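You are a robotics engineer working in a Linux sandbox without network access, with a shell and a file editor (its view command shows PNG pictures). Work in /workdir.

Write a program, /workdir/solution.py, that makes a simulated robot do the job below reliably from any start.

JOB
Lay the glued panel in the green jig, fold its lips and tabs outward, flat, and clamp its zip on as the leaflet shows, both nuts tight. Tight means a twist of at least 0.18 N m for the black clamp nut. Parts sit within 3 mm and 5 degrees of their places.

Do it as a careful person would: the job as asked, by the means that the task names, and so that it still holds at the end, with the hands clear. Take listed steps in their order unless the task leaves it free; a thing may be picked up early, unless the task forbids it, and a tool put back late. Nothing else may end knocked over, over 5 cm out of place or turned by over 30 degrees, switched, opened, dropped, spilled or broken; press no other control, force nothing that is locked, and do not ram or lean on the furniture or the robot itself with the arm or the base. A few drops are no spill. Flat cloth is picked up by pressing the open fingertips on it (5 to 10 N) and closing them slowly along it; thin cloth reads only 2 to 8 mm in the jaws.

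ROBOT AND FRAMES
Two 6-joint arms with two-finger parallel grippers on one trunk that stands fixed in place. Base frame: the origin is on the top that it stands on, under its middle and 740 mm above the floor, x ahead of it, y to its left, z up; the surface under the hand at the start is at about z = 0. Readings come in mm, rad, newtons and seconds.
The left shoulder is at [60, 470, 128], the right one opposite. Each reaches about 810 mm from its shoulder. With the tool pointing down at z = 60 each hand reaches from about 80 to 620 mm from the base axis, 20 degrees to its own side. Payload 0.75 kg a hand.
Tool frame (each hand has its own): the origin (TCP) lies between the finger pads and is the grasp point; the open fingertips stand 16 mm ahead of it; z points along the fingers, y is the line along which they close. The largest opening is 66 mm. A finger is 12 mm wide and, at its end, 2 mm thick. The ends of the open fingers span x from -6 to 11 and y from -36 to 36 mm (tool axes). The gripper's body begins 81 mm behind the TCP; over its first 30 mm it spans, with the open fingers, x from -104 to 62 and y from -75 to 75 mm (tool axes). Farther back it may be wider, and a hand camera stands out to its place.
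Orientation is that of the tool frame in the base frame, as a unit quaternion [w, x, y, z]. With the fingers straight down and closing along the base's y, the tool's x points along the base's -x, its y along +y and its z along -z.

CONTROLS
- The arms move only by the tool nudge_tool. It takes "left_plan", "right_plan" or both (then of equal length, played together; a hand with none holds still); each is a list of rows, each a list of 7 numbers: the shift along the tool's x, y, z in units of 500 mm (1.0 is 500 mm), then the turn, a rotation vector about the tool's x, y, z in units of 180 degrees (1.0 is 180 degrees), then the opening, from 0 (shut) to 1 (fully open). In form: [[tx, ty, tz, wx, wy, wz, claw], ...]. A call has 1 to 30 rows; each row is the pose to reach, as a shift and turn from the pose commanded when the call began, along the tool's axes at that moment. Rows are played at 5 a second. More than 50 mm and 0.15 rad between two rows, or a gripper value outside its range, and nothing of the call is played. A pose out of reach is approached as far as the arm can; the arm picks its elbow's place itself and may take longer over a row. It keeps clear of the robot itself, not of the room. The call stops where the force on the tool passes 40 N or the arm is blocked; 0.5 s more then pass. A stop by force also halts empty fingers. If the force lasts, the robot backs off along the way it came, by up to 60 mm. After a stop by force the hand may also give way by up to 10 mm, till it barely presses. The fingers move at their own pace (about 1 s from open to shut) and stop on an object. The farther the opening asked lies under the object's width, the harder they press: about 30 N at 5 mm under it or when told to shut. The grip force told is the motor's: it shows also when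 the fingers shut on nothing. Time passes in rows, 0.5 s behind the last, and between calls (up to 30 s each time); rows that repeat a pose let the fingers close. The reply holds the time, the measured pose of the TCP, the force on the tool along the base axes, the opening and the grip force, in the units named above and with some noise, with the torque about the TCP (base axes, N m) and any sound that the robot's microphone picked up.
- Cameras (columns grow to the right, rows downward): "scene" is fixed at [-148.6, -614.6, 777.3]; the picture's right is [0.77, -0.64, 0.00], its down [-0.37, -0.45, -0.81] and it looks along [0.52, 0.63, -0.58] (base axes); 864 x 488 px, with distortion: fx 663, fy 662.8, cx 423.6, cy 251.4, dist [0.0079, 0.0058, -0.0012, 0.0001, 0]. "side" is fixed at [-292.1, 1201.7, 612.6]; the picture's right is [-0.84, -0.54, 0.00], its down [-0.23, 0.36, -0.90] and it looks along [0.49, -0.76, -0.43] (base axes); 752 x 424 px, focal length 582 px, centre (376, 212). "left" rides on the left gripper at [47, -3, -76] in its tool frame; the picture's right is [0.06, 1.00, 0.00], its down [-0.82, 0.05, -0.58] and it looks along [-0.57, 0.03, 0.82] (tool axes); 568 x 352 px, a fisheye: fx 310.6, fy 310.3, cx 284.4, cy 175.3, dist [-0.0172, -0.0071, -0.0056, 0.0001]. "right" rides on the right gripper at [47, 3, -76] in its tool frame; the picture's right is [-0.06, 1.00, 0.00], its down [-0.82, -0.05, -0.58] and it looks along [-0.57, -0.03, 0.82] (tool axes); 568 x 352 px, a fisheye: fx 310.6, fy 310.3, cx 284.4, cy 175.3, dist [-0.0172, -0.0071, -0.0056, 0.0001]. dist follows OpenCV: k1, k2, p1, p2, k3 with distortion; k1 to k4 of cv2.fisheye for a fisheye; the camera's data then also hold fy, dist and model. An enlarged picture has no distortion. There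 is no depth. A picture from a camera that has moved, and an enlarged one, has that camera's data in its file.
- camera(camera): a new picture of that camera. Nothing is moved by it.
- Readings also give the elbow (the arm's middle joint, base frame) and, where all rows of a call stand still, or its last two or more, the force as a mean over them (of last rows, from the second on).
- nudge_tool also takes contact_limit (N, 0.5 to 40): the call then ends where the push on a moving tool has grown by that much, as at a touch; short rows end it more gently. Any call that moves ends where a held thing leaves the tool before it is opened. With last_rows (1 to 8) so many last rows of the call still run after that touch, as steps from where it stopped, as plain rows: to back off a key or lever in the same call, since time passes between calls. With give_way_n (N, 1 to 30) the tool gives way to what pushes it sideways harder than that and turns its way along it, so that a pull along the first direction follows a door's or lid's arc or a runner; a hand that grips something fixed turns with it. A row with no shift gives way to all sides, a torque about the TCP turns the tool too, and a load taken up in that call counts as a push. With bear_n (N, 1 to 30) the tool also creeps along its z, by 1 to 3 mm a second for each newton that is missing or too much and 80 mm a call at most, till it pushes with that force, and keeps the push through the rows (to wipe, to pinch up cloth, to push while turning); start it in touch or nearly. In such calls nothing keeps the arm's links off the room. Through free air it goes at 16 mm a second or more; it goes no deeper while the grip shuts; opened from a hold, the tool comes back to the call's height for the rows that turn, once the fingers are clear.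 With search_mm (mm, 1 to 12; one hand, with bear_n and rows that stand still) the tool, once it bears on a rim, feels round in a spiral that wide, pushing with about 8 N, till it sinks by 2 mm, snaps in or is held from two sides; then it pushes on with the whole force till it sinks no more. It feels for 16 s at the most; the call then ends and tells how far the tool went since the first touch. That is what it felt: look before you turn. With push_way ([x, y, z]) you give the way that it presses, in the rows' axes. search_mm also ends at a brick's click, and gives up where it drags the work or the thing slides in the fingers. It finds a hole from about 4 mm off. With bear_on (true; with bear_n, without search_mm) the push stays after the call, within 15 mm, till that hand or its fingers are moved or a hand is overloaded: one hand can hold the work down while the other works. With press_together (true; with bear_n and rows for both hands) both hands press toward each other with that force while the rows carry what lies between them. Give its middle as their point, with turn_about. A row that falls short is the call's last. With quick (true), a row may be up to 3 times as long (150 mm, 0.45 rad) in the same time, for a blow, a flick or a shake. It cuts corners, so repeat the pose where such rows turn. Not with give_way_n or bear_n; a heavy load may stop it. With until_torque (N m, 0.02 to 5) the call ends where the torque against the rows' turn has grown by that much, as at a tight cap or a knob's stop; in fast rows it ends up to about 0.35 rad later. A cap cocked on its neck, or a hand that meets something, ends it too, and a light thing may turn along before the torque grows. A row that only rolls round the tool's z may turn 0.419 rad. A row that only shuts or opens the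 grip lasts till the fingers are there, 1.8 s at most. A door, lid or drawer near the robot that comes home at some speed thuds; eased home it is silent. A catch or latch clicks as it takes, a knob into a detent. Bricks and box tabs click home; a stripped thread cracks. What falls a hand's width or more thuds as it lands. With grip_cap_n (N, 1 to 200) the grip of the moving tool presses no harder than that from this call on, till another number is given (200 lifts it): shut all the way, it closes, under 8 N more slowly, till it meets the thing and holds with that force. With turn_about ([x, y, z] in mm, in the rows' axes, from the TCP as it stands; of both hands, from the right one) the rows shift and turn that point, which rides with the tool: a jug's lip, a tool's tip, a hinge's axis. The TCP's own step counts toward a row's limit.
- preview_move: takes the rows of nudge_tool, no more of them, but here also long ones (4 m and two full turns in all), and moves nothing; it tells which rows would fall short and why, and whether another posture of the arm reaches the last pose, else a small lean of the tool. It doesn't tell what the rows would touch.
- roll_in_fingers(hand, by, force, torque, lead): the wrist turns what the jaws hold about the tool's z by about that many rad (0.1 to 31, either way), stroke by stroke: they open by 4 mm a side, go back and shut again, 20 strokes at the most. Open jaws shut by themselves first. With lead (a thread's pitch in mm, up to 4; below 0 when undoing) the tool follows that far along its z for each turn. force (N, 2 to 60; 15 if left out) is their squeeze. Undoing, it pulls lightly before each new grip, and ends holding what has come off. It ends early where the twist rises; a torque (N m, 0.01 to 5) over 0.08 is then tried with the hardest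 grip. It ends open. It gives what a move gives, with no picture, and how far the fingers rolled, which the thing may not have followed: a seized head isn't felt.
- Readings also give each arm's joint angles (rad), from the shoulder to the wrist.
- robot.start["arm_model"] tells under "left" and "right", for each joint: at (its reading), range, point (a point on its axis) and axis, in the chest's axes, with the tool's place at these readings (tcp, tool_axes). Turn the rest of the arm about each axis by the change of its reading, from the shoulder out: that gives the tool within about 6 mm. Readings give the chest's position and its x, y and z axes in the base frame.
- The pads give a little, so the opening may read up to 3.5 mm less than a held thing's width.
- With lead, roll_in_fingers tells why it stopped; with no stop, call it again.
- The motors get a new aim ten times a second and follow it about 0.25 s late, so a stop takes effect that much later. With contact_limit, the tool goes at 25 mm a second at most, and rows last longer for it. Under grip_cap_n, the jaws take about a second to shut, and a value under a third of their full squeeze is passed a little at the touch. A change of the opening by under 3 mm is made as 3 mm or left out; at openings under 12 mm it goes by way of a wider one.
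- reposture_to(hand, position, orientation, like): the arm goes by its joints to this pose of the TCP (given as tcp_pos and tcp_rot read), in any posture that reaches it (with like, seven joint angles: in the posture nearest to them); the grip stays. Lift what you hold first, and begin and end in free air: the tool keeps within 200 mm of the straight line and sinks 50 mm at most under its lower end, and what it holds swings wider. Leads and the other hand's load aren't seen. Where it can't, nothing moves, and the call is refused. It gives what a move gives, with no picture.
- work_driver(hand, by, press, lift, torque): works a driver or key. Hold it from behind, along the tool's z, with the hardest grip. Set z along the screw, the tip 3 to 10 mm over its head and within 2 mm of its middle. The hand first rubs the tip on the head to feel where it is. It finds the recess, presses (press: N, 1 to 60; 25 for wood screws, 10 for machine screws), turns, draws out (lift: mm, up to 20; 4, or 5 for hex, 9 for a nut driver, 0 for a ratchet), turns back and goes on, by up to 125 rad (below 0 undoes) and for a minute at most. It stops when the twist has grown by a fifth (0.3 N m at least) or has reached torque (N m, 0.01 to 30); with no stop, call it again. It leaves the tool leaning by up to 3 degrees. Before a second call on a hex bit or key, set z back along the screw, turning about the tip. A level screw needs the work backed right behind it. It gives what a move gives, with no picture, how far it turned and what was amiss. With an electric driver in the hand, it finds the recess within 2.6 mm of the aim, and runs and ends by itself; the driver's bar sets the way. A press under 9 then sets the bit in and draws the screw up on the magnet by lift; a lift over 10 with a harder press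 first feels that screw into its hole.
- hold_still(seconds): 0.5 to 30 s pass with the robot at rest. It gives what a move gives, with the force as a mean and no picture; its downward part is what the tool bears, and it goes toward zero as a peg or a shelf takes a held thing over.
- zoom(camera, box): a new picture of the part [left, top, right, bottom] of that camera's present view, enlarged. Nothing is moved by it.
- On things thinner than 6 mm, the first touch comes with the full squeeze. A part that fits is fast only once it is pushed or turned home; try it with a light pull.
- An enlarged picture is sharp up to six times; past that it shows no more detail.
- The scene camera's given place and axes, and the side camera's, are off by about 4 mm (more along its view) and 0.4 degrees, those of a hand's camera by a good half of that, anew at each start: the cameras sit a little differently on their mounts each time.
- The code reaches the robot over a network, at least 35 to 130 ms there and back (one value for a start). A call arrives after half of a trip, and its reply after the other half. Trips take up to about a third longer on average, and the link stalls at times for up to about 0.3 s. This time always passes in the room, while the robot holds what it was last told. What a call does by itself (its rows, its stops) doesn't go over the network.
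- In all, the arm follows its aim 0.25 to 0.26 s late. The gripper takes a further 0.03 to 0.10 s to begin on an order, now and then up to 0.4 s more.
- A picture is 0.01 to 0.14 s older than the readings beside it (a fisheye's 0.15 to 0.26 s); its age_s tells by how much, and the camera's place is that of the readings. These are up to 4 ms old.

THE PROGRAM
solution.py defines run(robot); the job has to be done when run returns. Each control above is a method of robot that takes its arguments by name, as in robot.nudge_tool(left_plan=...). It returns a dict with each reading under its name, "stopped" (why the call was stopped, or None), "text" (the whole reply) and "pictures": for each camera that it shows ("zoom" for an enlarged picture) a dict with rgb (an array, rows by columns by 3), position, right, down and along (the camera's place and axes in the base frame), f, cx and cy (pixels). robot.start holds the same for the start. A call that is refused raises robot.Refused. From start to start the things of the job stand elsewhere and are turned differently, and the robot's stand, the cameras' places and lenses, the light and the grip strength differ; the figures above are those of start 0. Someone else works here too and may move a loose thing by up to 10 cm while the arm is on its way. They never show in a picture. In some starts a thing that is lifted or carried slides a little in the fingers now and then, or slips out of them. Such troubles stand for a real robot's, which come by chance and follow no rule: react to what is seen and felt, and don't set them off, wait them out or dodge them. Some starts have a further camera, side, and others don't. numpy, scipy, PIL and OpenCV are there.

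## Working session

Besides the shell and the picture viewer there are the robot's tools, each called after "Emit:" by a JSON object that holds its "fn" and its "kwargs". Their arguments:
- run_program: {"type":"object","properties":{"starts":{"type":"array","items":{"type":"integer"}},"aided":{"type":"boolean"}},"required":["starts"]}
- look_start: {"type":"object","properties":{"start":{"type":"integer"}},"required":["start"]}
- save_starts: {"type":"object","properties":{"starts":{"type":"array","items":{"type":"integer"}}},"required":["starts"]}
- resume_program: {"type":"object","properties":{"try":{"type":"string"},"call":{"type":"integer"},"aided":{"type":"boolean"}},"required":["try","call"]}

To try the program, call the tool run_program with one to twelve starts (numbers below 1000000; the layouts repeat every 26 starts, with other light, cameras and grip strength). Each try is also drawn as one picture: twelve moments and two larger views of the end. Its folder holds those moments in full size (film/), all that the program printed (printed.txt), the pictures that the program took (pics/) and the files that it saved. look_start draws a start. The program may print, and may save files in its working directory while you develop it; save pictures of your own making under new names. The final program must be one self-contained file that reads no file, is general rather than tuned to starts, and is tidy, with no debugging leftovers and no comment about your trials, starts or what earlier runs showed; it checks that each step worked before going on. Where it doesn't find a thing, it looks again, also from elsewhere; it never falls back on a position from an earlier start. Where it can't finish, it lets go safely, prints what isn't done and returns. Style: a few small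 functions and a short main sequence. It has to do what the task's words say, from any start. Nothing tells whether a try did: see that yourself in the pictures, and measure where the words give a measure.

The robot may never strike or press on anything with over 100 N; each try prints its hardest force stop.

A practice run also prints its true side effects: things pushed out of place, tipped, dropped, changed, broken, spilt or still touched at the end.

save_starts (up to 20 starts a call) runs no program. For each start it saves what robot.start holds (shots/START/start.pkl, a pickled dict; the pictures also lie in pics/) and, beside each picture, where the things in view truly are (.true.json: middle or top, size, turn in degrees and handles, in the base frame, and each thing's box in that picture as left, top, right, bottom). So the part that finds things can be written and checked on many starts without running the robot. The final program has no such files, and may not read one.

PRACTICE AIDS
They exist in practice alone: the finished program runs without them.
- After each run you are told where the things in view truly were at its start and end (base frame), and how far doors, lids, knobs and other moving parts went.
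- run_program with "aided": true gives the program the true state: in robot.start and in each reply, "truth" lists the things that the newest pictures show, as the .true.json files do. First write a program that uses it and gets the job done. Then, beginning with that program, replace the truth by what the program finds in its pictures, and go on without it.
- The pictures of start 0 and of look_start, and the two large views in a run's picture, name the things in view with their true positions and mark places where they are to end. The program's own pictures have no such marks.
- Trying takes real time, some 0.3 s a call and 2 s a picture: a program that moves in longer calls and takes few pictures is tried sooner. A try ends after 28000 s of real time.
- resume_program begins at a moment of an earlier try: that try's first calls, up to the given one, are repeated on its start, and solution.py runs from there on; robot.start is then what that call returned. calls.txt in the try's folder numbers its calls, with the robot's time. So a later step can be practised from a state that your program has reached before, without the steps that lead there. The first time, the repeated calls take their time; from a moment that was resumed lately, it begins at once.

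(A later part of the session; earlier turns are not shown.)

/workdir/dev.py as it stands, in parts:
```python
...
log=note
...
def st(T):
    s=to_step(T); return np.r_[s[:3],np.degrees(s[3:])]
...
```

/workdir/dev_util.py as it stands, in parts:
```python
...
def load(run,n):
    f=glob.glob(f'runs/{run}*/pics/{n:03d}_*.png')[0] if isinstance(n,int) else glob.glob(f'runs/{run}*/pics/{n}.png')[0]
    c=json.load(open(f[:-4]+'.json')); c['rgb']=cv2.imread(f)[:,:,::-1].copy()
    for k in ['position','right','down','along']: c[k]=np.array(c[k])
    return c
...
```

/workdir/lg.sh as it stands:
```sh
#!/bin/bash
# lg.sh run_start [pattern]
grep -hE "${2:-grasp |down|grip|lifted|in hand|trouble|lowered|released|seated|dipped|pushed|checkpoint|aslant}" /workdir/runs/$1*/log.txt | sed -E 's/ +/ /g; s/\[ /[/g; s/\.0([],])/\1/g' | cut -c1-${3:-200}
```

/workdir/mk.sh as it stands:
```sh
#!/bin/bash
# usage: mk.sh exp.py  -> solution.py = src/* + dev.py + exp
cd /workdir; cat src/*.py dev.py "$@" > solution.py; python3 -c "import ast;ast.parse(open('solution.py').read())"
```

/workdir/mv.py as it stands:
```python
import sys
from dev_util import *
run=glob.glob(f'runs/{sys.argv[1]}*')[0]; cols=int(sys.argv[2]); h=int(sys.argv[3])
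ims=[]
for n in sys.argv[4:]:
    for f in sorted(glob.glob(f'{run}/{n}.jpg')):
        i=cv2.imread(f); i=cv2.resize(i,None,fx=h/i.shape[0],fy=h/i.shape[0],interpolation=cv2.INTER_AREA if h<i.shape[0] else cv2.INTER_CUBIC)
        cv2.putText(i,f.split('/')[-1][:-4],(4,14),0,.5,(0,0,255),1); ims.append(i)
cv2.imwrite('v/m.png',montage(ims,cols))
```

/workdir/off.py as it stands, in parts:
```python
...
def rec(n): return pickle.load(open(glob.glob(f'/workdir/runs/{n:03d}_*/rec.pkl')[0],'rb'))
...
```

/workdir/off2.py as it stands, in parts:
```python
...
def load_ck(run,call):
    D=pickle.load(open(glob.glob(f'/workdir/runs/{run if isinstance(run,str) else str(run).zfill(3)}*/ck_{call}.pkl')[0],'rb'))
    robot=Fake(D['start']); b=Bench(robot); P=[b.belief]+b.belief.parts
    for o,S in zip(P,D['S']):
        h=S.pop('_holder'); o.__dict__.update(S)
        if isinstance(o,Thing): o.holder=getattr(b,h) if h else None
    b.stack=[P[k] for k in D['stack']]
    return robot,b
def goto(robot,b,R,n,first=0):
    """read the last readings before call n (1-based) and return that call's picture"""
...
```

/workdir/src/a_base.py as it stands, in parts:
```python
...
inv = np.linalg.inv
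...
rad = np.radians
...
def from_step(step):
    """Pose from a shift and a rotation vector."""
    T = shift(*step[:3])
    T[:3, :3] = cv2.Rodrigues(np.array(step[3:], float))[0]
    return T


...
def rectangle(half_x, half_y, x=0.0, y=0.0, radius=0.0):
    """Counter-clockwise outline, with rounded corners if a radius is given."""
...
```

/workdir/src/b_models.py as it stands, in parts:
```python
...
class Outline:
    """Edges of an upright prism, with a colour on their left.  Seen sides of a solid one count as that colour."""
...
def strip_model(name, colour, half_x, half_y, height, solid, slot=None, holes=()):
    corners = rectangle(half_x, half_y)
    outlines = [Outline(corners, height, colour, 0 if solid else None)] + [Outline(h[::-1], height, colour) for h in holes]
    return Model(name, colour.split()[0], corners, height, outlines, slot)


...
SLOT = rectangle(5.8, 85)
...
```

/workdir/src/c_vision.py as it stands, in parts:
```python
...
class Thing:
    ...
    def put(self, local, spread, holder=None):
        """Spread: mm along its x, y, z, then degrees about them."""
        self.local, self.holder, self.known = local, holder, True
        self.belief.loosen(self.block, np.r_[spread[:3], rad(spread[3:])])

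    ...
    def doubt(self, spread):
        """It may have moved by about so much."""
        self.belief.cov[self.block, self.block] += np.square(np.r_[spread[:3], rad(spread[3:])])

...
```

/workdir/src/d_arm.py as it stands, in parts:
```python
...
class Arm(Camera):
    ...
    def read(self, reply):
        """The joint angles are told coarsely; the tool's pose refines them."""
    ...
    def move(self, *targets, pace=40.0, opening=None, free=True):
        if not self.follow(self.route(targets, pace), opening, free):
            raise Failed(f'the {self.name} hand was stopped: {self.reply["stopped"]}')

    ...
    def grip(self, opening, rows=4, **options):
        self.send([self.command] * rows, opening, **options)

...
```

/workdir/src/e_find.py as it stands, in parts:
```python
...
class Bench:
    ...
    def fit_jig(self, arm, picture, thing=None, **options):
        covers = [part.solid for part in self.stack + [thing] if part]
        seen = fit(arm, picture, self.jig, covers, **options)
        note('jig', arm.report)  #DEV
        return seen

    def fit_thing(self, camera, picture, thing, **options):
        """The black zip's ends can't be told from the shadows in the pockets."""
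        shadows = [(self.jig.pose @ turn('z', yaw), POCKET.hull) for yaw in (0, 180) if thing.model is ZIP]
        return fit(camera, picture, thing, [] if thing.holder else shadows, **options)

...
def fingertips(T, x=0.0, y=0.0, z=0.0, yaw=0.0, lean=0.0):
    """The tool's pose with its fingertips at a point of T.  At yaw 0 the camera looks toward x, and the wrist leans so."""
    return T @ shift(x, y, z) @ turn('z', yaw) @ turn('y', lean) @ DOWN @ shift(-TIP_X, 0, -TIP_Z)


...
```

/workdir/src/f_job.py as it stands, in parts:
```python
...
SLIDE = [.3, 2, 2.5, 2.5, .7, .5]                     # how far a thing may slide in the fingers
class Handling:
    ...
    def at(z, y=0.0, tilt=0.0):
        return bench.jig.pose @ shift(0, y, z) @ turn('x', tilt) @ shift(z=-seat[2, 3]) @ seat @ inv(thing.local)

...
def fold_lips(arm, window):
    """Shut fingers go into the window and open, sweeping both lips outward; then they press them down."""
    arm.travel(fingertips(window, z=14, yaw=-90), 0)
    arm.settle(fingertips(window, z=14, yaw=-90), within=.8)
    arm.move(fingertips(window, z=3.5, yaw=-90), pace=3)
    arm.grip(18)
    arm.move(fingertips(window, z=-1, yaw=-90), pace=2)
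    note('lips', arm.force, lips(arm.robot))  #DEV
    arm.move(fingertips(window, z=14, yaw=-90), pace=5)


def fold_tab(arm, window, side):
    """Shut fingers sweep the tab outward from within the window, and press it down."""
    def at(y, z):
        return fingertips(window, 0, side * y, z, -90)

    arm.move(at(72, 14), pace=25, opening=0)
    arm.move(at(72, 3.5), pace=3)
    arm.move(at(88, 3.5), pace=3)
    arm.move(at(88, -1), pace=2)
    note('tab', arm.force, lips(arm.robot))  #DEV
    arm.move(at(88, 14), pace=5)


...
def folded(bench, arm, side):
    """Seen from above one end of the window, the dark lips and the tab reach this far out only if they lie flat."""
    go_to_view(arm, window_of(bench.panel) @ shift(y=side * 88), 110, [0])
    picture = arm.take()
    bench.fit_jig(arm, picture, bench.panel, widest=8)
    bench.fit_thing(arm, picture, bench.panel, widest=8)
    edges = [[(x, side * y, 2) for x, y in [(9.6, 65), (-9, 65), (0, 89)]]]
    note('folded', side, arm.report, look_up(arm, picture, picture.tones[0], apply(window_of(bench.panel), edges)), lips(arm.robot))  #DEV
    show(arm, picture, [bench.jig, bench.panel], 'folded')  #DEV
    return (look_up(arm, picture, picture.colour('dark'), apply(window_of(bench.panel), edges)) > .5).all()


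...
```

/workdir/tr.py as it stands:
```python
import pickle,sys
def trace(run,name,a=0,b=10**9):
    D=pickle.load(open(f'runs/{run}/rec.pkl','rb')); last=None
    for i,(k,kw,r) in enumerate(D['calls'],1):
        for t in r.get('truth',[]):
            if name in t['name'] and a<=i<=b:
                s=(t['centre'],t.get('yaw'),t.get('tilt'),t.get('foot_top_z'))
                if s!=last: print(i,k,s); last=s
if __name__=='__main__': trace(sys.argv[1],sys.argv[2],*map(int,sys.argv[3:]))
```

```bash
cd /workdir && for s in 26 27 28 29 30 31 32 33 34 35 36 38; do ./lg.sh 053_start$s '\] lips' 120 | tr '\n' ' '; echo; done; python3 - <<'EOF'
import pickle,numpy as np
for s,n in ((27,65),(29,71),(38,68),(31,70)):
    D=pickle.load(open(f'/workdir/runs/053_start{s}/rec.pkl','rb'))
    for k,kw,r in D['calls'][n-3:n]: print(s,k,r['left_tcp_pos'],r['left_gripper_width'],r['left_contact_force'])
EOF
```

```text
[63] lips [-1.1 0. 3.3] [68, -0, 68, 0.1] [89] lips [0.4 0. 5.9] [-0, -0, -0, -0] [113] lips [-4.3 4.6 2.2] [-0, -0, -0, -0] 
[65] lips [-1.4 2.2 4.2] [68, -0, 68, 9.1] [92] lips [0.9 -3.1 3.4] [-0, -0, -0, 2.7] [117] lips [-2.7 4.2 1.6] [-0, -0, -0, -0] 
[65] lips [-4.5 4.8 -1. ] [68, -0, 68, 0.3] [90] lips [-2.7 3.4 1.1] [-0, -0, -0, 0.3] [115] lips [-0.7 2.5 2.1] [-0, -0, -0, -0] 
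[71] lips [-2.9 3.6 0.2] [68, -0, 68, 4.9] [100] lips [-6.8 5.8 -1.2] [-0, -0, -0, -0] [126] lips [-0.9 1.4 3.2] [-0, -0, -0, -0] 
[106] lips [3.4 -2.9 5.1] [68, -0, 68, -0] [130] lips [-6.9 9.3 -1. ] [-0, -0, -0, -0] [154] lips [3.5 -4.6 8.6] [-0, -0, -0, -0] 
[70] lips [-0.5 -0.3 4.1] [68, -0, 68, -0] [96] lips [-4.1 6.1 -0.3] [-0, -0, 0, -0] [119] lips [-1.5 1. 3.7] [-0, -0, -0, -0] 
[66] lips [-1.7 2.6 2.2] [68, -0, 68, -0] [92] lips [4.6 -5.7 6.1] [-0, -0, -0, -0] [116] lips [4.6 -3.6 5.7] [-0, -0, -0, -0] 
[67] lips [-5.6 7.3 -0.9] [68, -0, 68, -0] [91] lips [-0.5 1.4 3.5] [-0, -0, 0, -0] [120] lips [-1.6 1.4 2.7] [-0, -0, -0, -0] 
[102] lips [2.7 -0.5 4.8] [68, -0, 68, -0] [127] lips [-0.6 0.9 2.3] [-0, -0, -0, -0] [151] lips [-1.7 0.3 3.4] [-0, -0, -0, -0] 
[76] lips [2.8 -3.3 3.8] [68, -0, 68, -0] [101] lips [-6.4 6.7 -1.1] [-0, -0, -0, -0] [125] lips [-1.1 3.2 2. ] [-0, -0, -0, -0] 
[71] lips [0.7 -0.3 8.2] [68, -0, 68, -0] [99] lips [2.3 -4.4 7.7] [-0, -0, -0, -0] [125] lips [3. -4.2 9. ] [-0, -0, 0, -0] 
[68] lips [-6. 6.6 -0.5] [68, -0, 68, 9.6] [92] lips [4.6 -4.2 7. ] [-0, -0, -0, -0] [119] lips [-3. 4.6 2.3] [-0, -0, -0, -0] 
27 nudge_tool [341.0, 109.0, 40.3] 0.2 [0.2, 0.9, -1.3]
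27 nudge_tool [340.8, 108.3, 41.3] 18.1 [-2.2, 2.0, -1.7]
27 nudge_tool [341.5, 108.1, 39.1] 18.4 [-1.4, 2.2, 4.2]
29 nudge_tool [335.2, 109.1, 43.2] 0.9 [-0.9, 0.6, -0.8]
29 nudge_tool [334.7, 108.7, 43.4] 18.0 [1.5, -0.8, -0.5]
29 nudge_tool [335.3, 108.8, 40.0] 17.7 [-2.9, 3.6, 0.2]
38 nudge_tool [338.4, 116.3, 40.8] 0.0 [-0.9, 1.4, -1.9]
38 nudge_tool [337.7, 116.0, 42.5] 17.9 [-1.1, 0.1, -1.1]
38 nudge_tool [338.1, 115.9, 40.2] 18.2 [-6.0, 6.6, -0.5]
31 nudge_tool [337.3, 116.6, 37.0] 0.0 [4.1, -3.7, -0.9]
31 nudge_tool [338.0, 116.4, 39.7] 18.0 [1.6, -1.4, 0.2]
31 nudge_tool [337.2, 115.9, 36.7] 18.0 [-0.5, -0.3, 4.1]
```

```bash
cd /workdir && python3 - <<'EOF'
p='src/f_job.py'; s=open(p).read()
s=s.replace("""    arm.grip(18)
    arm.move(fingertips(window, z=-1, yaw=-90), pace=2)""","""    arm.grip(17)
    arm.move(fingertips(window, z=-3, yaw=-90), pace=2)""")
s=s.replace("    arm.move(at(88, -1), pace=2)","    arm.move(at(88, -2), pace=2)")
s=s.replace("[(9.6, 65), (-9, 65), (0, 89)]","[(9.7, 65), (-9, 65), (0, 89)]")
open(p,'w').write(s)
EOF
./mk.sh e3.py
```

```text
(no output)
```

Emit:
{"fn": "run_program", "kwargs": {"starts": [27,29,30,38], "aided": true}}

```text
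start 27: the program ran to its end; ended at 931 s after 516 calls; force stops 0; side effects: none; picture: runs/055_start27/film.png
truly, at the start (base frame, mm): glued purse panel middle [335.0, 416.0, 15.0], turned -88.0 degrees; black zip middle [317.0, -147.0, 17.0], turned 34.0 degrees; white stiffener frame middle [354.0, -202.0, 15.0], turned 34.0 degrees; red press pad middle [439.0, 149.0, 17.0], turned -91.0 degrees; press bar middle [503.0, 148.0, 18.0], turned -91.0 degrees; black clamp nut middle [133.0, 341.0, 8.0], turned 90.0 degrees; black clamp nut middle [582.0, 374.0, 8.0], turned -56.0 degrees; zip rest middle [335.0, -174.0, 7.0], turned -56.0 degrees; second end tab middle [368.0, 331.0, 18.0], turned to 68.0 degrees (shut 0.0, open 110.0); bar rest middle [471.0, 148.0, 7.0], turned -91.0 degrees; lower window lip middle [359.0, 417.0, 19.0], turned to 68.0 degrees (shut 0.0, open 110.0); upper window lip middle [372.0, 417.0, 19.0], turned to 68.0 degrees (shut 0.0, open 110.0); panel rest middle [335.0, 416.0, 7.0], turned -88.0 degrees; first end tab middle [362.0, 503.0, 18.0], turned to 68.0 degrees (shut 0.0, open 110.0); leaflet middle [634.0, 115.0, 133.0], turned -90.0 degrees; slotted plate middle [370.0, -365.0, 17.0], turned 0.0 degrees
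truly, at the end (base frame, mm): glued purse panel middle [305.0, 114.0, 21.0], turned -90.0 degrees; black zip middle [335.0, 114.0, 25.0], turned -90.0 degrees; white stiffener frame middle [335.0, 113.0, 24.0], turned 90.0 degrees; red press pad middle [335.0, 115.0, 28.0], turned -90.0 degrees; press bar middle [335.0, 114.0, 36.0], turned -90.0 degrees; black clamp nut middle [336.0, -20.0, 47.0], turned -72.0 degrees; black clamp nut middle [335.0, 250.0, 47.0], turned 77.0 degrees; letter e type middle [388.0, -467.0, 20.0], turned -90.0 degrees; letter r type middle [388.0, -511.0, 20.0], turned 90.0 degrees; panel rest middle [335.0, 416.0, 7.0], turned -88.0 degrees; slotted plate middle [370.0, -365.0, 17.0], turned 0.0 degrees; letter t type middle [442.0, -489.0, 20.0], turned -90.0 degrees; plate rest middle [370.0, -365.0, 7.0], turned -90.0 degrees; letter m type middle [442.0, -533.0, 20.0], turned -90.0 degrees; type board middle [415.0, -555.0, 5.0], turned -90.0 degrees; leaflet middle [609.0, -555.0, 133.0], turned -90.0 degrees
truly, parts that move: second end tab turns from 0 (shut) to 110 (open) degrees: 68 at the start, -0 to 68 on the way, -0 at the end; lower window lip turns from 0 (shut) to 110 (open) degrees: 68 at the start, -0 to 68 on the way, -0 at the end; upper window lip turns from 0 (shut) to 110 (open) degrees: 68 at the start, -0 to 68 on the way, -0 at the end; first end tab turns from 0 (shut) to 110 (open) degrees: 68 at the start, -0 to 68 on the way, -0 at the end

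start 29: the program ran to its end; ended at 828 s after 487 calls; force stops 0; side effects: none; picture: runs/055_start29/film.png
truly, at the start (base frame, mm): glued purse panel middle [320.0, 402.0, 15.0], turned -91.0 degrees; black zip middle [223.0, -78.0, 17.0], turned -23.0 degrees; white stiffener frame middle [197.0, -139.0, 15.0], turned -23.0 degrees; red press pad middle [428.0, 98.0, 17.0], turned -91.0 degrees; press bar middle [492.0, 97.0, 18.0], turned -91.0 degrees; black clamp nut middle [426.0, 416.0, 8.0], turned 67.0 degrees; black clamp nut middle [444.0, 296.0, 8.0], turned 142.0 degrees; letter e type middle [388.0, -467.0, 20.0], turned -90.0 degrees; letter r type middle [388.0, -511.0, 20.0], turned 90.0 degrees; letter t type middle [442.0, -489.0, 20.0], turned -90.0 degrees; letter m type middle [442.0, -533.0, 20.0], turned -90.0 degrees; slotted plate middle [370.0, -365.0, 17.0], turned 0.0 degrees; type board middle [415.0, -555.0, 5.0], turned -90.0 degrees; plate rest middle [370.0, -365.0, 7.0], turned -90.0 degrees; leaflet middle [609.0, -555.0, 133.0], turned -90.0 degrees; lower window lip middle [344.0, 401.0, 19.0], turned to 68.0 degrees (shut 0.0, open 110.0)
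truly, at the end (base frame, mm): glued purse panel middle [305.0, 114.0, 21.0], turned -90.0 degrees; black zip middle [335.0, 116.0, 25.0], turned -90.0 degrees; white stiffener frame middle [333.0, 116.0, 24.0], turned -91.0 degrees; red press pad middle [335.0, 115.0, 28.0], turned -90.0 degrees; press bar middle [336.0, 114.0, 36.0], turned -90.0 degrees; black clamp nut middle [335.0, 250.0, 47.0], turned 13.0 degrees; black clamp nut middle [335.0, -20.0, 47.0], turned -5.0 degrees; letter e type middle [388.0, -467.0, 20.0], turned -90.0 degrees; panel rest middle [320.0, 402.0, 7.0], turned -91.0 degrees; letter r type middle [388.0, -511.0, 20.0], turned 90.0 degrees; slotted plate middle [370.0, -365.0, 17.0], turned 0.0 degrees; plate rest middle [370.0, -365.0, 7.0], turned -90.0 degrees; letter t type middle [442.0, -489.0, 20.0], turned -90.0 degrees; letter m type middle [442.0, -533.0, 20.0], turned -90.0 degrees; type board middle [415.0, -555.0, 5.0], turned -90.0 degrees; leaflet middle [609.0, -555.0, 133.0], turned -90.0 degrees
truly, parts that move: lower window lip turns from 0 (shut) to 110 (open) degrees: 68 at the start, -0 to 68 on the way, -0 at the end; upper window lip turns from 0 (shut) to 110 (open) degrees: 68 at the start, -0 to 68 on the way, -0 at the end; second end tab turns from 0 (shut) to 110 (open) degrees: 68 at the start, -0 to 68 on the way, 0 at the end; first end tab turns from 0 (shut) to 110 (open) degrees: 68 at the start, -0 to 68 on the way, -0 at the end

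start 30: the program ran to its end; ended at 890 s after 512 calls; force stops 0; side effects: none; picture: runs/055_start30/film.png
truly, at the start (base frame, mm): glued purse panel middle [232.0, 416.0, 15.0], turned -99.0 degrees; black zip middle [355.0, -118.0, 17.0], turned -20.0 degrees; white stiffener frame middle [332.0, -179.0, 15.0], turned -20.0 degrees; red press pad middle [438.0, 115.0, 17.0], turned -90.0 degrees; press bar middle [502.0, 115.0, 18.0], turned -90.0 degrees; black clamp nut middle [439.0, 270.0, 8.0], turned 130.0 degrees; black clamp nut middle [502.0, 337.0, 8.0], turned -74.0 degrees; letter e type middle [388.0, -467.0, 20.0], turned -90.0 degrees; letter r type middle [388.0, -511.0, 20.0], turned 90.0 degrees; letter t type middle [442.0, -489.0, 20.0], turned -90.0 degrees; letter m type middle [442.0, -533.0, 20.0], turned -90.0 degrees; slotted plate middle [370.0, -365.0, 17.0], turned 0.0 degrees; type board middle [415.0, -555.0, 5.0], turned -90.0 degrees; plate rest middle [370.0, -365.0, 7.0], turned -90.0 degrees; leaflet middle [609.0, -555.0, 133.0], turned -90.0 degrees; upper window lip middle [269.0, 410.0, 19.0], turned to 68.0 degrees (shut 0.0, open 110.0)
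truly, at the end (base frame, mm): glued purse panel middle [304.0, 114.0, 21.0], turned -90.0 degrees; black zip middle [336.0, 114.0, 25.0], turned -90.0 degrees; white stiffener frame middle [336.0, 114.0, 24.0], turned -90.0 degrees; red press pad middle [335.0, 115.0, 28.0], turned -90.0 degrees; press bar middle [336.0, 114.0, 36.0], turned -90.0 degrees; black clamp nut middle [336.0, -20.0, 47.0], turned 156.0 degrees; black clamp nut middle [335.0, 250.0, 47.0], turned 44.0 degrees; panel rest middle [233.0, 416.0, 7.0], turned -99.0 degrees; letter e type middle [388.0, -467.0, 20.0], turned -90.0 degrees; letter r type middle [388.0, -511.0, 20.0], turned 90.0 degrees; slotted plate middle [370.0, -365.0, 17.0], turned 0.0 degrees; plate rest middle [370.0, -365.0, 7.0], turned -90.0 degrees; letter t type middle [442.0, -489.0, 20.0], turned -90.0 degrees; letter m type middle [442.0, -533.0, 20.0], turned -90.0 degrees; type board middle [415.0, -555.0, 5.0], turned -90.0 degrees; leaflet middle [609.0, -555.0, 133.0], turned -90.0 degrees
truly, parts that move: upper window lip turns from 0 (shut) to 110 (open) degrees: 68 at the start, -0 to 68 on the way, -0 at the end; lower window lip turns from 0 (shut) to 110 (open) degrees: 68 at the start, -0 to 68 on the way, -0 at the end; second end tab turns from 0 (shut) to 110 (open) degrees: 68 at the start, -0 to 68 on the way, -0 at the end; first end tab turns from 0 (shut) to 110 (open) degrees: 68 at the start, -0 to 68 on the way, -0 at the end

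start 38: the program ran to its end; ended at 794 s after 461 calls; force stops 0; side effects: none; picture: runs/055_start38/film.png
truly, at the start (base frame, mm): glued purse panel middle [262.0, 402.0, 15.0], turned -81.0 degrees; black zip middle [270.0, -143.0, 17.0], turned -25.0 degrees; white stiffener frame middle [241.0, -202.0, 15.0], turned -25.0 degrees; red press pad middle [431.0, 112.0, 17.0], turned -89.0 degrees; press bar middle [495.0, 114.0, 18.0], turned -89.0 degrees; black clamp nut middle [432.0, 310.0, 8.0], turned -48.0 degrees; black clamp nut middle [522.0, 421.0, 8.0], turned 77.0 degrees; zip rest middle [255.0, -172.0, 7.0], turned -115.0 degrees; upper window lip middle [298.0, 407.0, 19.0], turned to 68.0 degrees (shut 0.0, open 110.0); lower window lip middle [285.0, 405.0, 19.0], turned to 68.0 degrees (shut 0.0, open 110.0); bar rest middle [463.0, 113.0, 7.0], turned -89.0 degrees; panel rest middle [262.0, 402.0, 7.0], turned -81.0 degrees; second end tab middle [305.0, 322.0, 18.0], turned to 68.0 degrees (shut 0.0, open 110.0); leaflet middle [631.0, 148.0, 133.0], turned -90.0 degrees; slotted plate middle [370.0, -365.0, 17.0], turned 0.0 degrees; plate rest middle [370.0, -365.0, 7.0], turned -90.0 degrees
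truly, at the end (base frame, mm): glued purse panel middle [304.0, 115.0, 21.0], turned -90.0 degrees; black zip middle [336.0, 114.0, 25.0], turned -90.0 degrees; white stiffener frame middle [335.0, 114.0, 24.0], turned -89.0 degrees; red press pad middle [336.0, 115.0, 28.0], turned -90.0 degrees; press bar middle [335.0, 114.0, 36.0], turned -90.0 degrees; black clamp nut middle [336.0, -20.0, 47.0], turned -18.0 degrees; black clamp nut middle [335.0, 250.0, 47.0], turned 67.0 degrees; letter e type middle [388.0, -467.0, 20.0], turned -90.0 degrees; letter r type middle [388.0, -511.0, 20.0], turned 90.0 degrees; panel rest middle [262.0, 402.0, 7.0], turned -81.0 degrees; slotted plate middle [370.0, -365.0, 17.0], turned 0.0 degrees; plate rest middle [370.0, -365.0, 7.0], turned -90.0 degrees; letter t type middle [442.0, -489.0, 20.0], turned -90.0 degrees; letter m type middle [442.0, -533.0, 20.0], turned -90.0 degrees; type board middle [415.0, -555.0, 5.0], turned -90.0 degrees; leaflet middle [609.0, -555.0, 133.0], turned -90.0 degrees
truly, parts that move: upper window lip turns from 0 (shut) to 110 (open) degrees: 68 at the start, -0 to 68 on the way, -0 at the end; lower window lip turns from 0 (shut) to 110 (open) degrees: 68 at the start, -0 to 68 on the way, -0 at the end; second end tab turns from 0 (shut) to 110 (open) degrees: 68 at the start, -0 to 68 on the way, -0 at the end; first end tab turns from 0 (shut) to 110 (open) degrees: 68 at the start, -0 to 68 on the way, -0 at the end
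```

```bash
cd /workdir && for s in 27 29 30 38; do echo == $s; ./lg.sh 055_start$s 'trouble|setback|seated|twists|lips|folded' 130; done; for s in 27 29; do echo == $s; python3 tr.py 055_start$s frame 150 | tail -22 | cut -c1-70; done
```

```text
== 27
[69] seated? panel [-0.11 -0.18 0.42 -0.03 -0.33 0.09] TRUE [305, 115, 21] y-90.0 t0 [20, 21]
[76] lips [2.7 -3.8 6.1] [68, -0, 68, -0]
[89] folded -1 1.4 68/72 e45/48 s0.12 [[-1.27 -1.35 -1.41]] [-0, -0, 0, -0]
[91] folded 1 2.5 64/65 e44/44 s0.09 [[-1.35 -1.11 -1.37]] [-0, -0, 0, -0]
[91] checkpoint fold the lips and tabs
[128] seated? zip [-0.63 -2.46 -0.25 -0.01 2.03 -0.06] TRUE [335, 114, 25] y-90.0 t0 [23, 28]
[172] seated? frame [-0.45 -0.57 -0.67 -0.11 3.49 -0.09] TRUE [335, 115, 24] y90.0 t0 [24, 25]
[217] seated? pad [-0.25 1.33 0.95 1.19 0.35 0.12] TRUE [334, 116, 30] y-90.0 t1 [25, 36]
[252] seated? pad [-0.96 0.38 2.5 1.2 1.1 0.16] TRUE [334, 117, 30] y-90.0 t1 [25, 36]
[301] seated? pad [0.01 -0.72 -1.11 -0.07 0.53 0.07] TRUE [335, 115, 28] y-90.0 t0 [25, 31]
[343] seated? bar [-0.25 -0.89 -0.5 0.2 -1.23 0.35] TRUE [335, 114, 36] y-90.0 t0 [32, 40]
[425] twists [0, 0, 0, 0.25, 0.2, 0.25, 0.33, 0.32, 0.32, 0.38, 0.36, 0.4]
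[511] twists [0, 0, 0, 0.25, 0.26, 0.38, 0.26, 0.31, 0.38, 0.37, 0.43]
== 29
[61] seated? panel [0.51 -0.33 0.26 0.01 -0.29 -0.04] TRUE [306, 115, 21] y-90.0 t0 [20, 21]
[68] lips [-0.3 -2.1 7. ] [68, -0, 68, -0]
[81] folded -1 2.0 65/66 e44/45 s-0.02 [[-1.23 -1.31 -1.45]] [-0, -0, 0, -0]
[83] folded 1 0.6 57/59 e38/40 s-0.06 [[-1.46 -1.11 -1.49]] [-0, -0, 0, -0]
[83] checkpoint fold the lips and tabs
[123] seated? zip [0.48 -2.51 -0.99 0.02 0.7 0.13] TRUE [336, 114, 25] y-90.0 t0 [23, 28]
[166] seated? frame [1.64 -0.16 1.42 1.47 1.67 -0.48] TRUE [338, 115, 27] y-90.0 t1 [24, 30]
[197] seated? frame [-0.16 -0.73 -0.96 0.01 2.54 -0.08] TRUE [336, 114, 24] y-90.0 t0 [24, 25]
[238] seated? pad [-1.59 0.64 1.34 0.68 1.05 -0.17] TRUE [335, 114, 30] y-90.0 t1 [25, 34]
[275] seated? pad [-1.18 -0.56 -1.52 -0.07 0.05 -0.18] TRUE [335, 115, 28] y-90.0 t0 [25, 31]
[315] seated? bar [-0.05 -0.7 -0.76 0.15 -0.85 0.46] TRUE [336, 114, 36] y-90.0 t0 [32, 40]
[394] twists [0, 0, 0, 0.22, 0.25, 0.24, 0.29, 0.34, 0.37, 0.38, 0.43]
[483] twists [0, 0, 0, 0.2, 0.29, 0.33, 0.35, 0.36, 0.37, 0.39, 0.4]
== 30
[44] trouble the left hand was stopped: stopped in row 4 (left hand): the held thing left the tool; the commanded pose is now the 
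[63] trouble the left hand was stopped: stopped in row 4 (left hand): the held thing left the tool; the commanded pose is now the 
[107] seated? panel [-0.18 0.21 0.26 -0.04 -0.36 0.06] TRUE [305, 115, 21] y-90.0 t0 [20, 21]
[112] lips [2.7 -3.4 6.8] [68, -0, 68, -0]
[125] folded -1 7.7 58/67 e40/46 s0.20 [[-1.33 -1.23 -1.29]] [-0, -0, -0, -0]
[127] folded 1 4.7 54/59 e37/40 s0.11 [[-1.24 -1.01 -1.31]] [-0, -0, -0, -0]
[127] checkpoint fold the lips and tabs
[168] seated? zip [0.03 -2.51 -0.48 -0. 0.97 -0.35] TRUE [336, 114, 25] y-90.0 t0 [23, 28]
[216] trouble the fingers missed the frame 10.5 TRUE [339, 114, 26] y-89.0 t11 [22, 30]
[222] seated? frame [2.54 -1.26 -0.87 -0.13 2.61 0.95] TRUE [338, 114, 24] y-89.0 t0 [24, 25]
[254] seated? frame [-0.17 -0.75 -0.83 -0.02 2.6 0.15] TRUE [336, 114, 24] y-90.0 t0 [24, 25]
[298] seated? pad [-0.13 -0.54 -1.56 -0.19 0.18 0.19] TRUE [335, 115, 28] y-90.0 t0 [25, 31]
[340] seated? bar [0.43 -1.01 -0.88 0.15 -0.68 0.29] TRUE [336, 114, 36] y-90.0 t0 [32, 40]
[421] twists [0, 0, 0, 0.17, 0.27, 0.27, 0.32, 0.31, 0.4, 0.42, 0.47]
[508] twists [0, 0, 0, 0.2, 0.29, 0.28, 0.29, 0.31, 0.33, 0.36, 0.35, 0.42, 0.42]
== 38
[62] seated? panel [-0.18 0.37 0.27 -0.11 -0.28 -0.32] TRUE [305, 115, 21] y-90.0 t0 [20, 21]
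[70] lips [-4.8 6.1 3.3] [68, -0, 68, -0]
[83] folded -1 4.4 66/73 e47/50 s0.19 [[-1.54 -1.4 -1.55]] [-0, -0, -0, -0]
[85] folded 1 1.8 63/64 e43/43 s0.03 [[-1.54 -1.23 -1.54]] [-0, -0, -0, -0]
[85] checkpoint fold the lips and tabs
[128] seated? zip [-0.59 -2.51 -0.51 -0.01 0.92 0.04] TRUE [335, 114, 25] y-90.0 t0 [23, 28]
[169] seated? frame [1.24 0.36 1.56 1.29 1.98 -0.06] TRUE [336, 115, 27] y-90.0 t1 [24, 30]
[203] seated? frame [-0.12 -0.92 -0.83 -0.02 2.6 0.23] TRUE [335, 114, 24] y-90.0 t0 [24, 25]
[248] seated? pad [0.87 -0.05 -1.35 -0.12 0.32 -0.39] TRUE [336, 115, 28] y-90.0 t0 [25, 31]
[293] seated? bar [-0.17 -0.89 -0.84 0.18 -0.73 0.26] TRUE [335, 114, 36] y-90.0 t0 [32, 40]
[375] twists [0, 0, 0, 0.2, 0.24, 0.31, 0.31, 0.32, 0.36, 0.37, 0.39, 0.43]
[457] twists [0, 0, 0, 0.2, 0.27, 0.3, 0.33, 0.37, 0.39, 0.41]
== 27
150 camera ([336.0, 115.0, 42.0], 89.0, 1, [41.0, 43.0])
151 nudge_tool ([332.0, 114.0, 32.0], 90.0, 0, [31.0, 33.0])
152 nudge_tool ([335.0, 113.0, 34.0], 90.0, 1, [32.0, 35.0])
153 nudge_tool ([334.0, 115.0, 34.0], 90.0, 0, [33.0, 36.0])
154 nudge_tool ([335.0, 114.0, 37.0], 90.0, 1, [35.0, 38.0])
155 nudge_tool ([334.0, 114.0, 33.0], 90.0, 0, [32.0, 35.0])
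156 nudge_tool ([335.0, 116.0, 34.0], 90.0, 0, [32.0, 35.0])
157 nudge_tool ([335.0, 116.0, 34.0], 90.0, 1, [32.0, 35.0])
159 nudge_tool ([334.0, 115.0, 29.0], 90.0, 0, [28.0, 29.0])
160 nudge_tool ([333.0, 115.0, 27.0], 90.0, 1, [24.0, 30.0])
161 nudge_tool ([333.0, 116.0, 29.0], 90.0, 2, [26.0, 33.0])
162 nudge_tool ([335.0, 115.0, 26.0], 89.0, 1, [24.0, 29.0])
163 nudge_tool ([334.0, 115.0, 29.0], 90.0, 1, [26.0, 32.0])
164 nudge_tool ([335.0, 115.0, 28.0], 90.0, 1, [25.0, 31.0])
165 nudge_tool ([335.0, 115.0, 26.0], 90.0, 1, [24.0, 28.0])
166 nudge_tool ([335.0, 115.0, 24.0], 90.0, 0, [24.0, 25.0])
212 nudge_tool ([335.0, 114.0, 24.0], 90.0, 0, [23.0, 25.0])
227 nudge_tool ([334.0, 115.0, 24.0], 90.0, 0, [24.0, 25.0])
247 nudge_tool ([335.0, 115.0, 24.0], 90.0, 0, [23.0, 25.0])
268 nudge_tool ([335.0, 115.0, 24.0], 90.0, 0, [24.0, 25.0])
296 nudge_tool ([335.0, 113.0, 24.0], 90.0, 0, [23.0, 25.0])
== 29
156 nudge_tool ([336.0, 115.0, 28.0], -90.0, 1, [26.0, 29.0])
157 nudge_tool ([337.0, 115.0, 33.0], -90.0, 1, [31.0, 35.0])
158 nudge_tool ([338.0, 116.0, 31.0], -90.0, 1, [28.0, 33.0])
159 nudge_tool ([338.0, 115.0, 29.0], -90.0, 0, [28.0, 31.0])
160 nudge_tool ([338.0, 115.0, 27.0], -90.0, 1, [24.0, 30.0])
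177 nudge_tool ([338.0, 114.0, 27.0], -90.0, 1, [24.0, 30.0])
178 nudge_tool ([338.0, 114.0, 45.0], -90.0, 2, [42.0, 49.0])
179 nudge_tool ([336.0, 116.0, 47.0], -90.0, 1, [45.0, 48.0])
181 nudge_tool ([336.0, 113.0, 33.0], -90.0, 1, [32.0, 34.0])
182 nudge_tool ([336.0, 114.0, 33.0], -90.0, 1, [31.0, 35.0])
183 nudge_tool ([336.0, 114.0, 33.0], -90.0, 1, [32.0, 35.0])
185 nudge_tool ([336.0, 114.0, 33.0], -90.0, 1, [31.0, 35.0])
187 nudge_tool ([337.0, 113.0, 29.0], -90.0, 1, [28.0, 30.0])
188 nudge_tool ([336.0, 113.0, 28.0], -90.0, 0, [27.0, 29.0])
189 nudge_tool ([336.0, 112.0, 28.0], -90.0, 0, [27.0, 29.0])
190 nudge_tool ([335.0, 115.0, 26.0], -90.0, 1, [25.0, 28.0])
191 nudge_tool ([336.0, 114.0, 26.0], -90.0, 1, [25.0, 28.0])
192 nudge_tool ([336.0, 114.0, 24.0], -90.0, 0, [24.0, 25.0])
233 nudge_tool ([336.0, 114.0, 24.0], -90.0, 0, [23.0, 25.0])
249 nudge_tool ([333.0, 115.0, 24.0], -91.0, 0, [23.0, 25.0])
250 nudge_tool ([333.0, 116.0, 24.0], -91.0, 0, [24.0, 25.0])
270 nudge_tool ([333.0, 116.0, 24.0], -91.0, 0, [23.0, 25.0])
```

```bash
cd /workdir && cat > bias.py <<'EOF'
import re,glob,sys,numpy as np
np.set_printoptions(precision=1,suppress=True,linewidth=200)
H=dict(panel=.6,zip=2.5,frame=1,pad=3,bar=4,nut=7.5)
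J={0:(335.6,165),8:(335.6,215),10:(285.6,165)}
res={}
for run in sys.argv[1:]:
  for f in sorted(glob.glob(f'runs/{run}_start*/log.txt')):
    s=int(re.search(r'start(\d+)',f)[1]); j=J.get(s%26,(335.6,115)); cur=None
    for l in open(f):
        m=re.search(r'\] grasp (\w+) (\S+) (\S+) (\S+)',l)
        if m: cur=(m[1],)+((m[2],m[4]) if m[1]!='nut' else ())
        m=re.search(r'in hand True.*in jig \[(.*?)\] TRUE \[(.*?)\]',l)
        if m:
            e=np.array(m[1].split(),float); t=np.array(m[2].split(','),float)
            res.setdefault(cur,[]).append(t-(j[0],j[1],H[cur[0]])-e[:3])
for k,v in sorted(res.items()): v=np.array(v); print(k,len(v),v.mean(0),v.std(0))
EOF
python3 bias.py 050 051 055; python3 mv.py 055_start27 2 420 '2[0-9][0-9]_inhand_pad*' | tail -1
```

```text
('bar', 'left', '-90') 35 [-0.4 -0.6  0.5] [0.4 0.5 0.4]
('bar', 'left', '90') 6 [0.1 1.8 0.8] [0.2 0.9 0.2]
('frame', 'left', '-90') 12 [-0.2 -0.8  0. ] [0.3 0.3 0.4]
('frame', 'left', '90') 2 [-0.6 -0.1 -0.4] [0.1 0.  0.2]
('frame', 'right', '-90') 28 [ 0.1 -0.2  0. ] [0.7 0.6 0.5]
('frame', 'right', '90') 2 [-0.6  0.2 -0. ] [0.  0.1 0.1]
('nut',) 62 [-0.8  0.5  0.8] [0.6 0.7 1. ]
('pad', 'left', '-90') 62 [-0.3  2.3  1.8] [0.3 0.8 0.3]
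('panel', 'left', '-90') 35 [-0.1  0.8 -0.4] [0.3 0.5 0.7]
('zip', 'left', '-90') 9 [-0.4 -0.   0.2] [0.3 0.6 0.3]
('zip', 'left', '90') 6 [-0.1 -0.3  0.6] [0.2 0.3 0.3]
('zip', 'right', '-90') 21 [-0.1 -0.3  0.1] [0.7 0.7 0.6]
```

View /workdir/v/m.png

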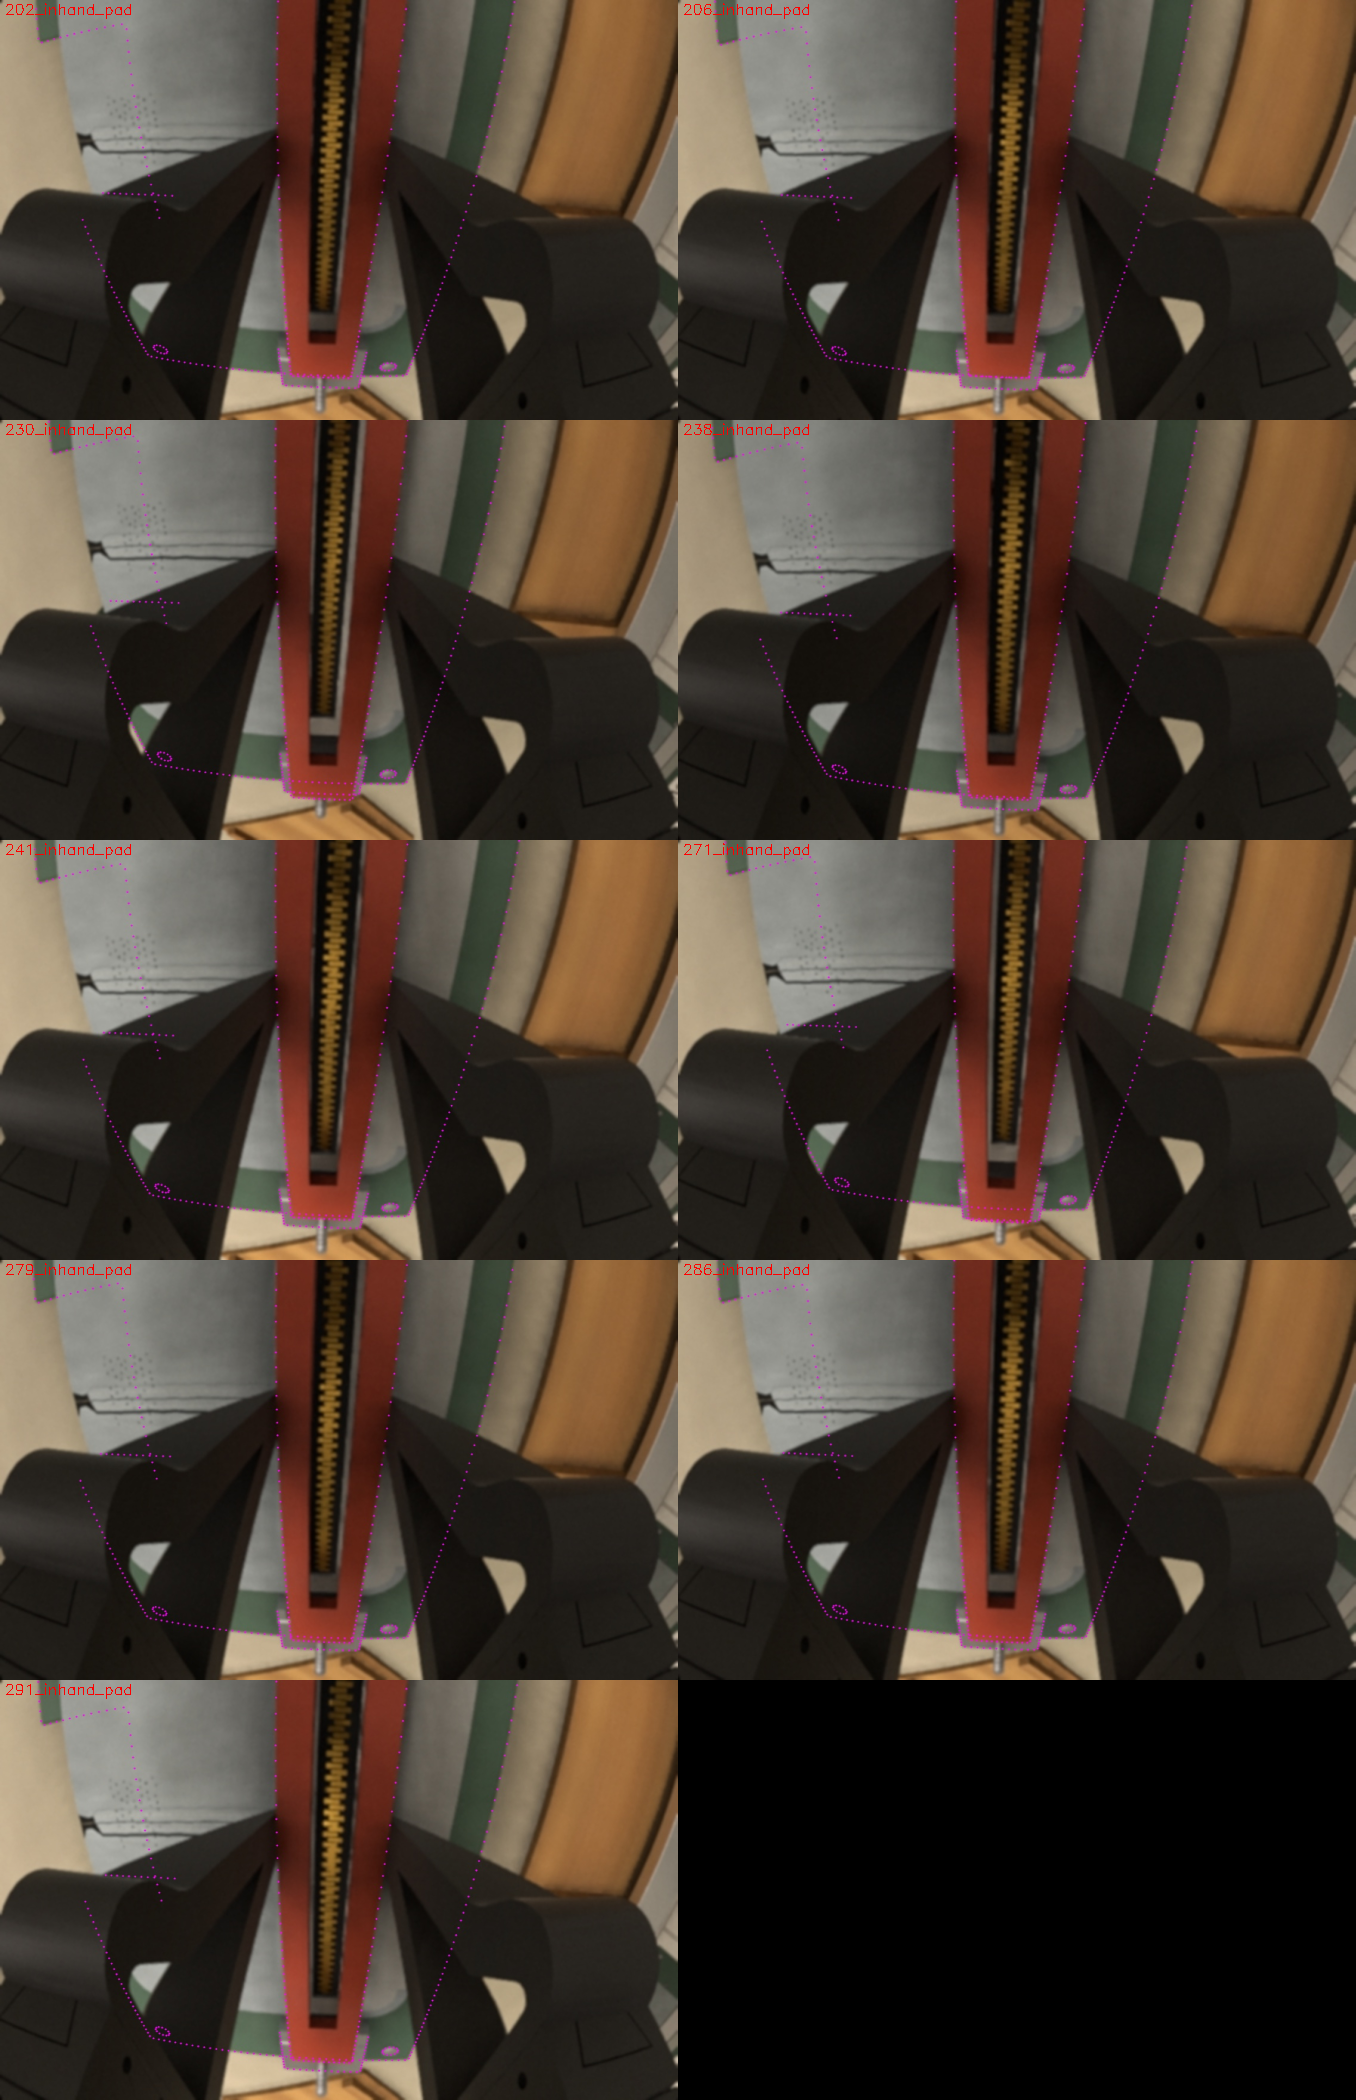

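```bash
cd /workdir && cat off2.py; sed -n 1,40p off.py
```

```text
# offline helper with dev functions + checkpoint loader
from off import *
import off
class R0:
    n=0; last={}
def note(*a): print(*a)
off.note=note; off.show=lambda *a: None; off.truth=lambda *a:''
def load_ck(run,call):
    D=pickle.load(open(glob.glob(f'/workdir/runs/{run if isinstance(run,str) else str(run).zfill(3)}*/ck_{call}.pkl')[0],'rb'))
    robot=Fake(D['start']); b=Bench(robot); P=[b.belief]+b.belief.parts
    for o,S in zip(P,D['S']):
        h=S.pop('_holder'); o.__dict__.update(S)
        if isinstance(o,Thing): o.holder=getattr(b,h) if h else None
    b.stack=[P[k] for k in D['stack']]
    return robot,b
def goto(robot,b,R,n,first=0):
    """read the last readings before call n (1-based) and return that call's picture"""
    calls=R['calls']
    for k,kw,r in calls[:n-first-1][::-1]:
        if 'left_tcp_rot' in r:
            b.left.read(r); b.right.read(r); break
    k,kw,r=calls[n-first-1]; cam=getattr(b,kw['camera'])
    return cam,replay(robot,cam,r)
# offline helper: load src
import glob,pickle,os
for f in sorted(glob.glob('/workdir/src/*.py')): exec(compile(open(f).read(),f,'exec'))
np.set_printoptions(precision=2, suppress=True, linewidth=190)
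def st(T):
    s=to_step(T); return np.r_[s[:3],np.degrees(s[3:])]
def rec(n): return pickle.load(open(glob.glob(f'/workdir/runs/{n:03d}_*/rec.pkl')[0],'rb'))
class Fake:
    def __init__(s,start): s.start=start
from dev_util import montage
def overlay(camera,picture,things,sc=2):
    im=cv2.resize(np.clip(picture.rgb[:,:,::-1],0,255).astype(np.uint8),None,fx=sc,fy=sc,interpolation=cv2.INTER_CUBIC)
    for t in things:
        T=inv(camera.eye(picture))@t.pose
        for o in t.model.outlines:
            P=apply(T,o.seen_from(inv(T)[:3,3]))
            for u,v in (picture.project(P[P[:,2]>5])+.5)*sc-.5:
                if abs(u)<5000 and abs(v)<5000: cv2.circle(im,(int(u*16),int(v*16)),16,(255,0,255),-1,cv2.LINE_AA,4)
    return im
def tpose(t): return shift(t['centre'][0],t['centre'][1],t['foot_top_z'][0])@turn('z',t['yaw']+90)
def replay(robot,cam,reply):
    robot.camera=lambda camera: reply

    return cam.take()
def rectify(cam,pic,T,hx,hy,sc=4,z=0):
    xs,ys=np.meshgrid(np.arange(-hx,hx,1/sc),np.arange(-hy,hy,1/sc),indexing='ij')
    px=pic.project(apply(inv(cam.eye(pic))@T,np.stack([xs,ys,np.full_like(xs,z)],-1)))
    return np.clip(pic.sample(pic.rgb,px),0,255).astype(np.uint8)[:,:,::-1].copy()
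```

```bash
cd /workdir && cat > m7.py <<'EOF'
from off2 import *
import re,copy,sys
off.note=lambda *a:None
J={0:(335.6,165),8:(335.6,215),10:(285.6,165)}
def variants(hx,hy):
    m=strip_model('pad','red',15,116,6,True,SLOT); m.outlines=[Outline(rectangle(hx,hy),6,'red',0)]; return m
V=[(15,116),(14.75,116),(14.75,115.5),(14.7,115),(14.75,115),(14.8,115.5)]
out={v:[] for v in V}
for run in [f'051_start{s}' for s in (2,3,5,6,7,9,10,11,12)]+['050_start0','050_start8']:
    L=open(f'runs/{run}/log.txt').read().split('\n'); R=pickle.load(open(f'runs/{run}/rec.pkl','rb'))
    ck=[int(l[1:l.index(']')]) for l in L if 'checkpoint frame' in l][0]; ck2=[int(l[1:l.index(']')]) for l in L if 'checkpoint pad' in l][0]
    j=J.get(int(run.split('start')[1])%26,(335.6,115))
    ls=[l for l in L if 'in hand True' in l and ck<int(l[1:l.index(']')])<ck2][:2]
    for v in V:
        robot,b=load_ck(run,ck); b.pad.model=variants(*v)
        for k,l in enumerate(ls):
            n=int(l[1:l.index(']')]); m=re.search(r's-?[\d.]+ \[(.*?)\] in jig \[(.*?)\] TRUE \[(.*?)\]',l)
            loc=np.array(m[1].split(),float); t=np.array(m[3].split(','),float)
            arm,p=goto(robot,b,R,n)
            if k==0: b.pad.put(from_step(np.r_[loc[:3],rad(loc[3:])]),[.8,1,1,.5,.7,.5],arm)
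            b.pad.doubt(SLIDE); b.fit_jig(arm,p,b.pad,widest=8); ok=b.fit_thing(arm,p,b.pad,widest=22)
            e=st(inv(b.jig.pose)@b.pad.pose)
        out[v].append(np.r_[t-(j[0],j[1],3)-e[:3],e[3]])
for v in V: a=np.array(out[v]); print(v,a.mean(0),a.std(0))
EOF
python3 m7.py
```

```text
(15, 116) [-0.3   2.67  1.83  0.28] [0.32 0.34 0.27 0.13]
(14.75, 116) [-0.28  0.5   0.49  0.38] [0.31 0.41 0.24 0.13]
(14.75, 115.5) [-0.27  0.91  0.48  0.36] [0.31 0.41 0.27 0.13]
(14.7, 115) [-0.26  0.87  0.2   0.36] [0.3  0.39 0.26 0.13]
(14.75, 115) [-0.27  1.32  0.47  0.34] [0.31 0.38 0.25 0.14]
(14.8, 115.5) [-0.28  1.33  0.76  0.33] [0.31 0.38 0.26 0.13]
```

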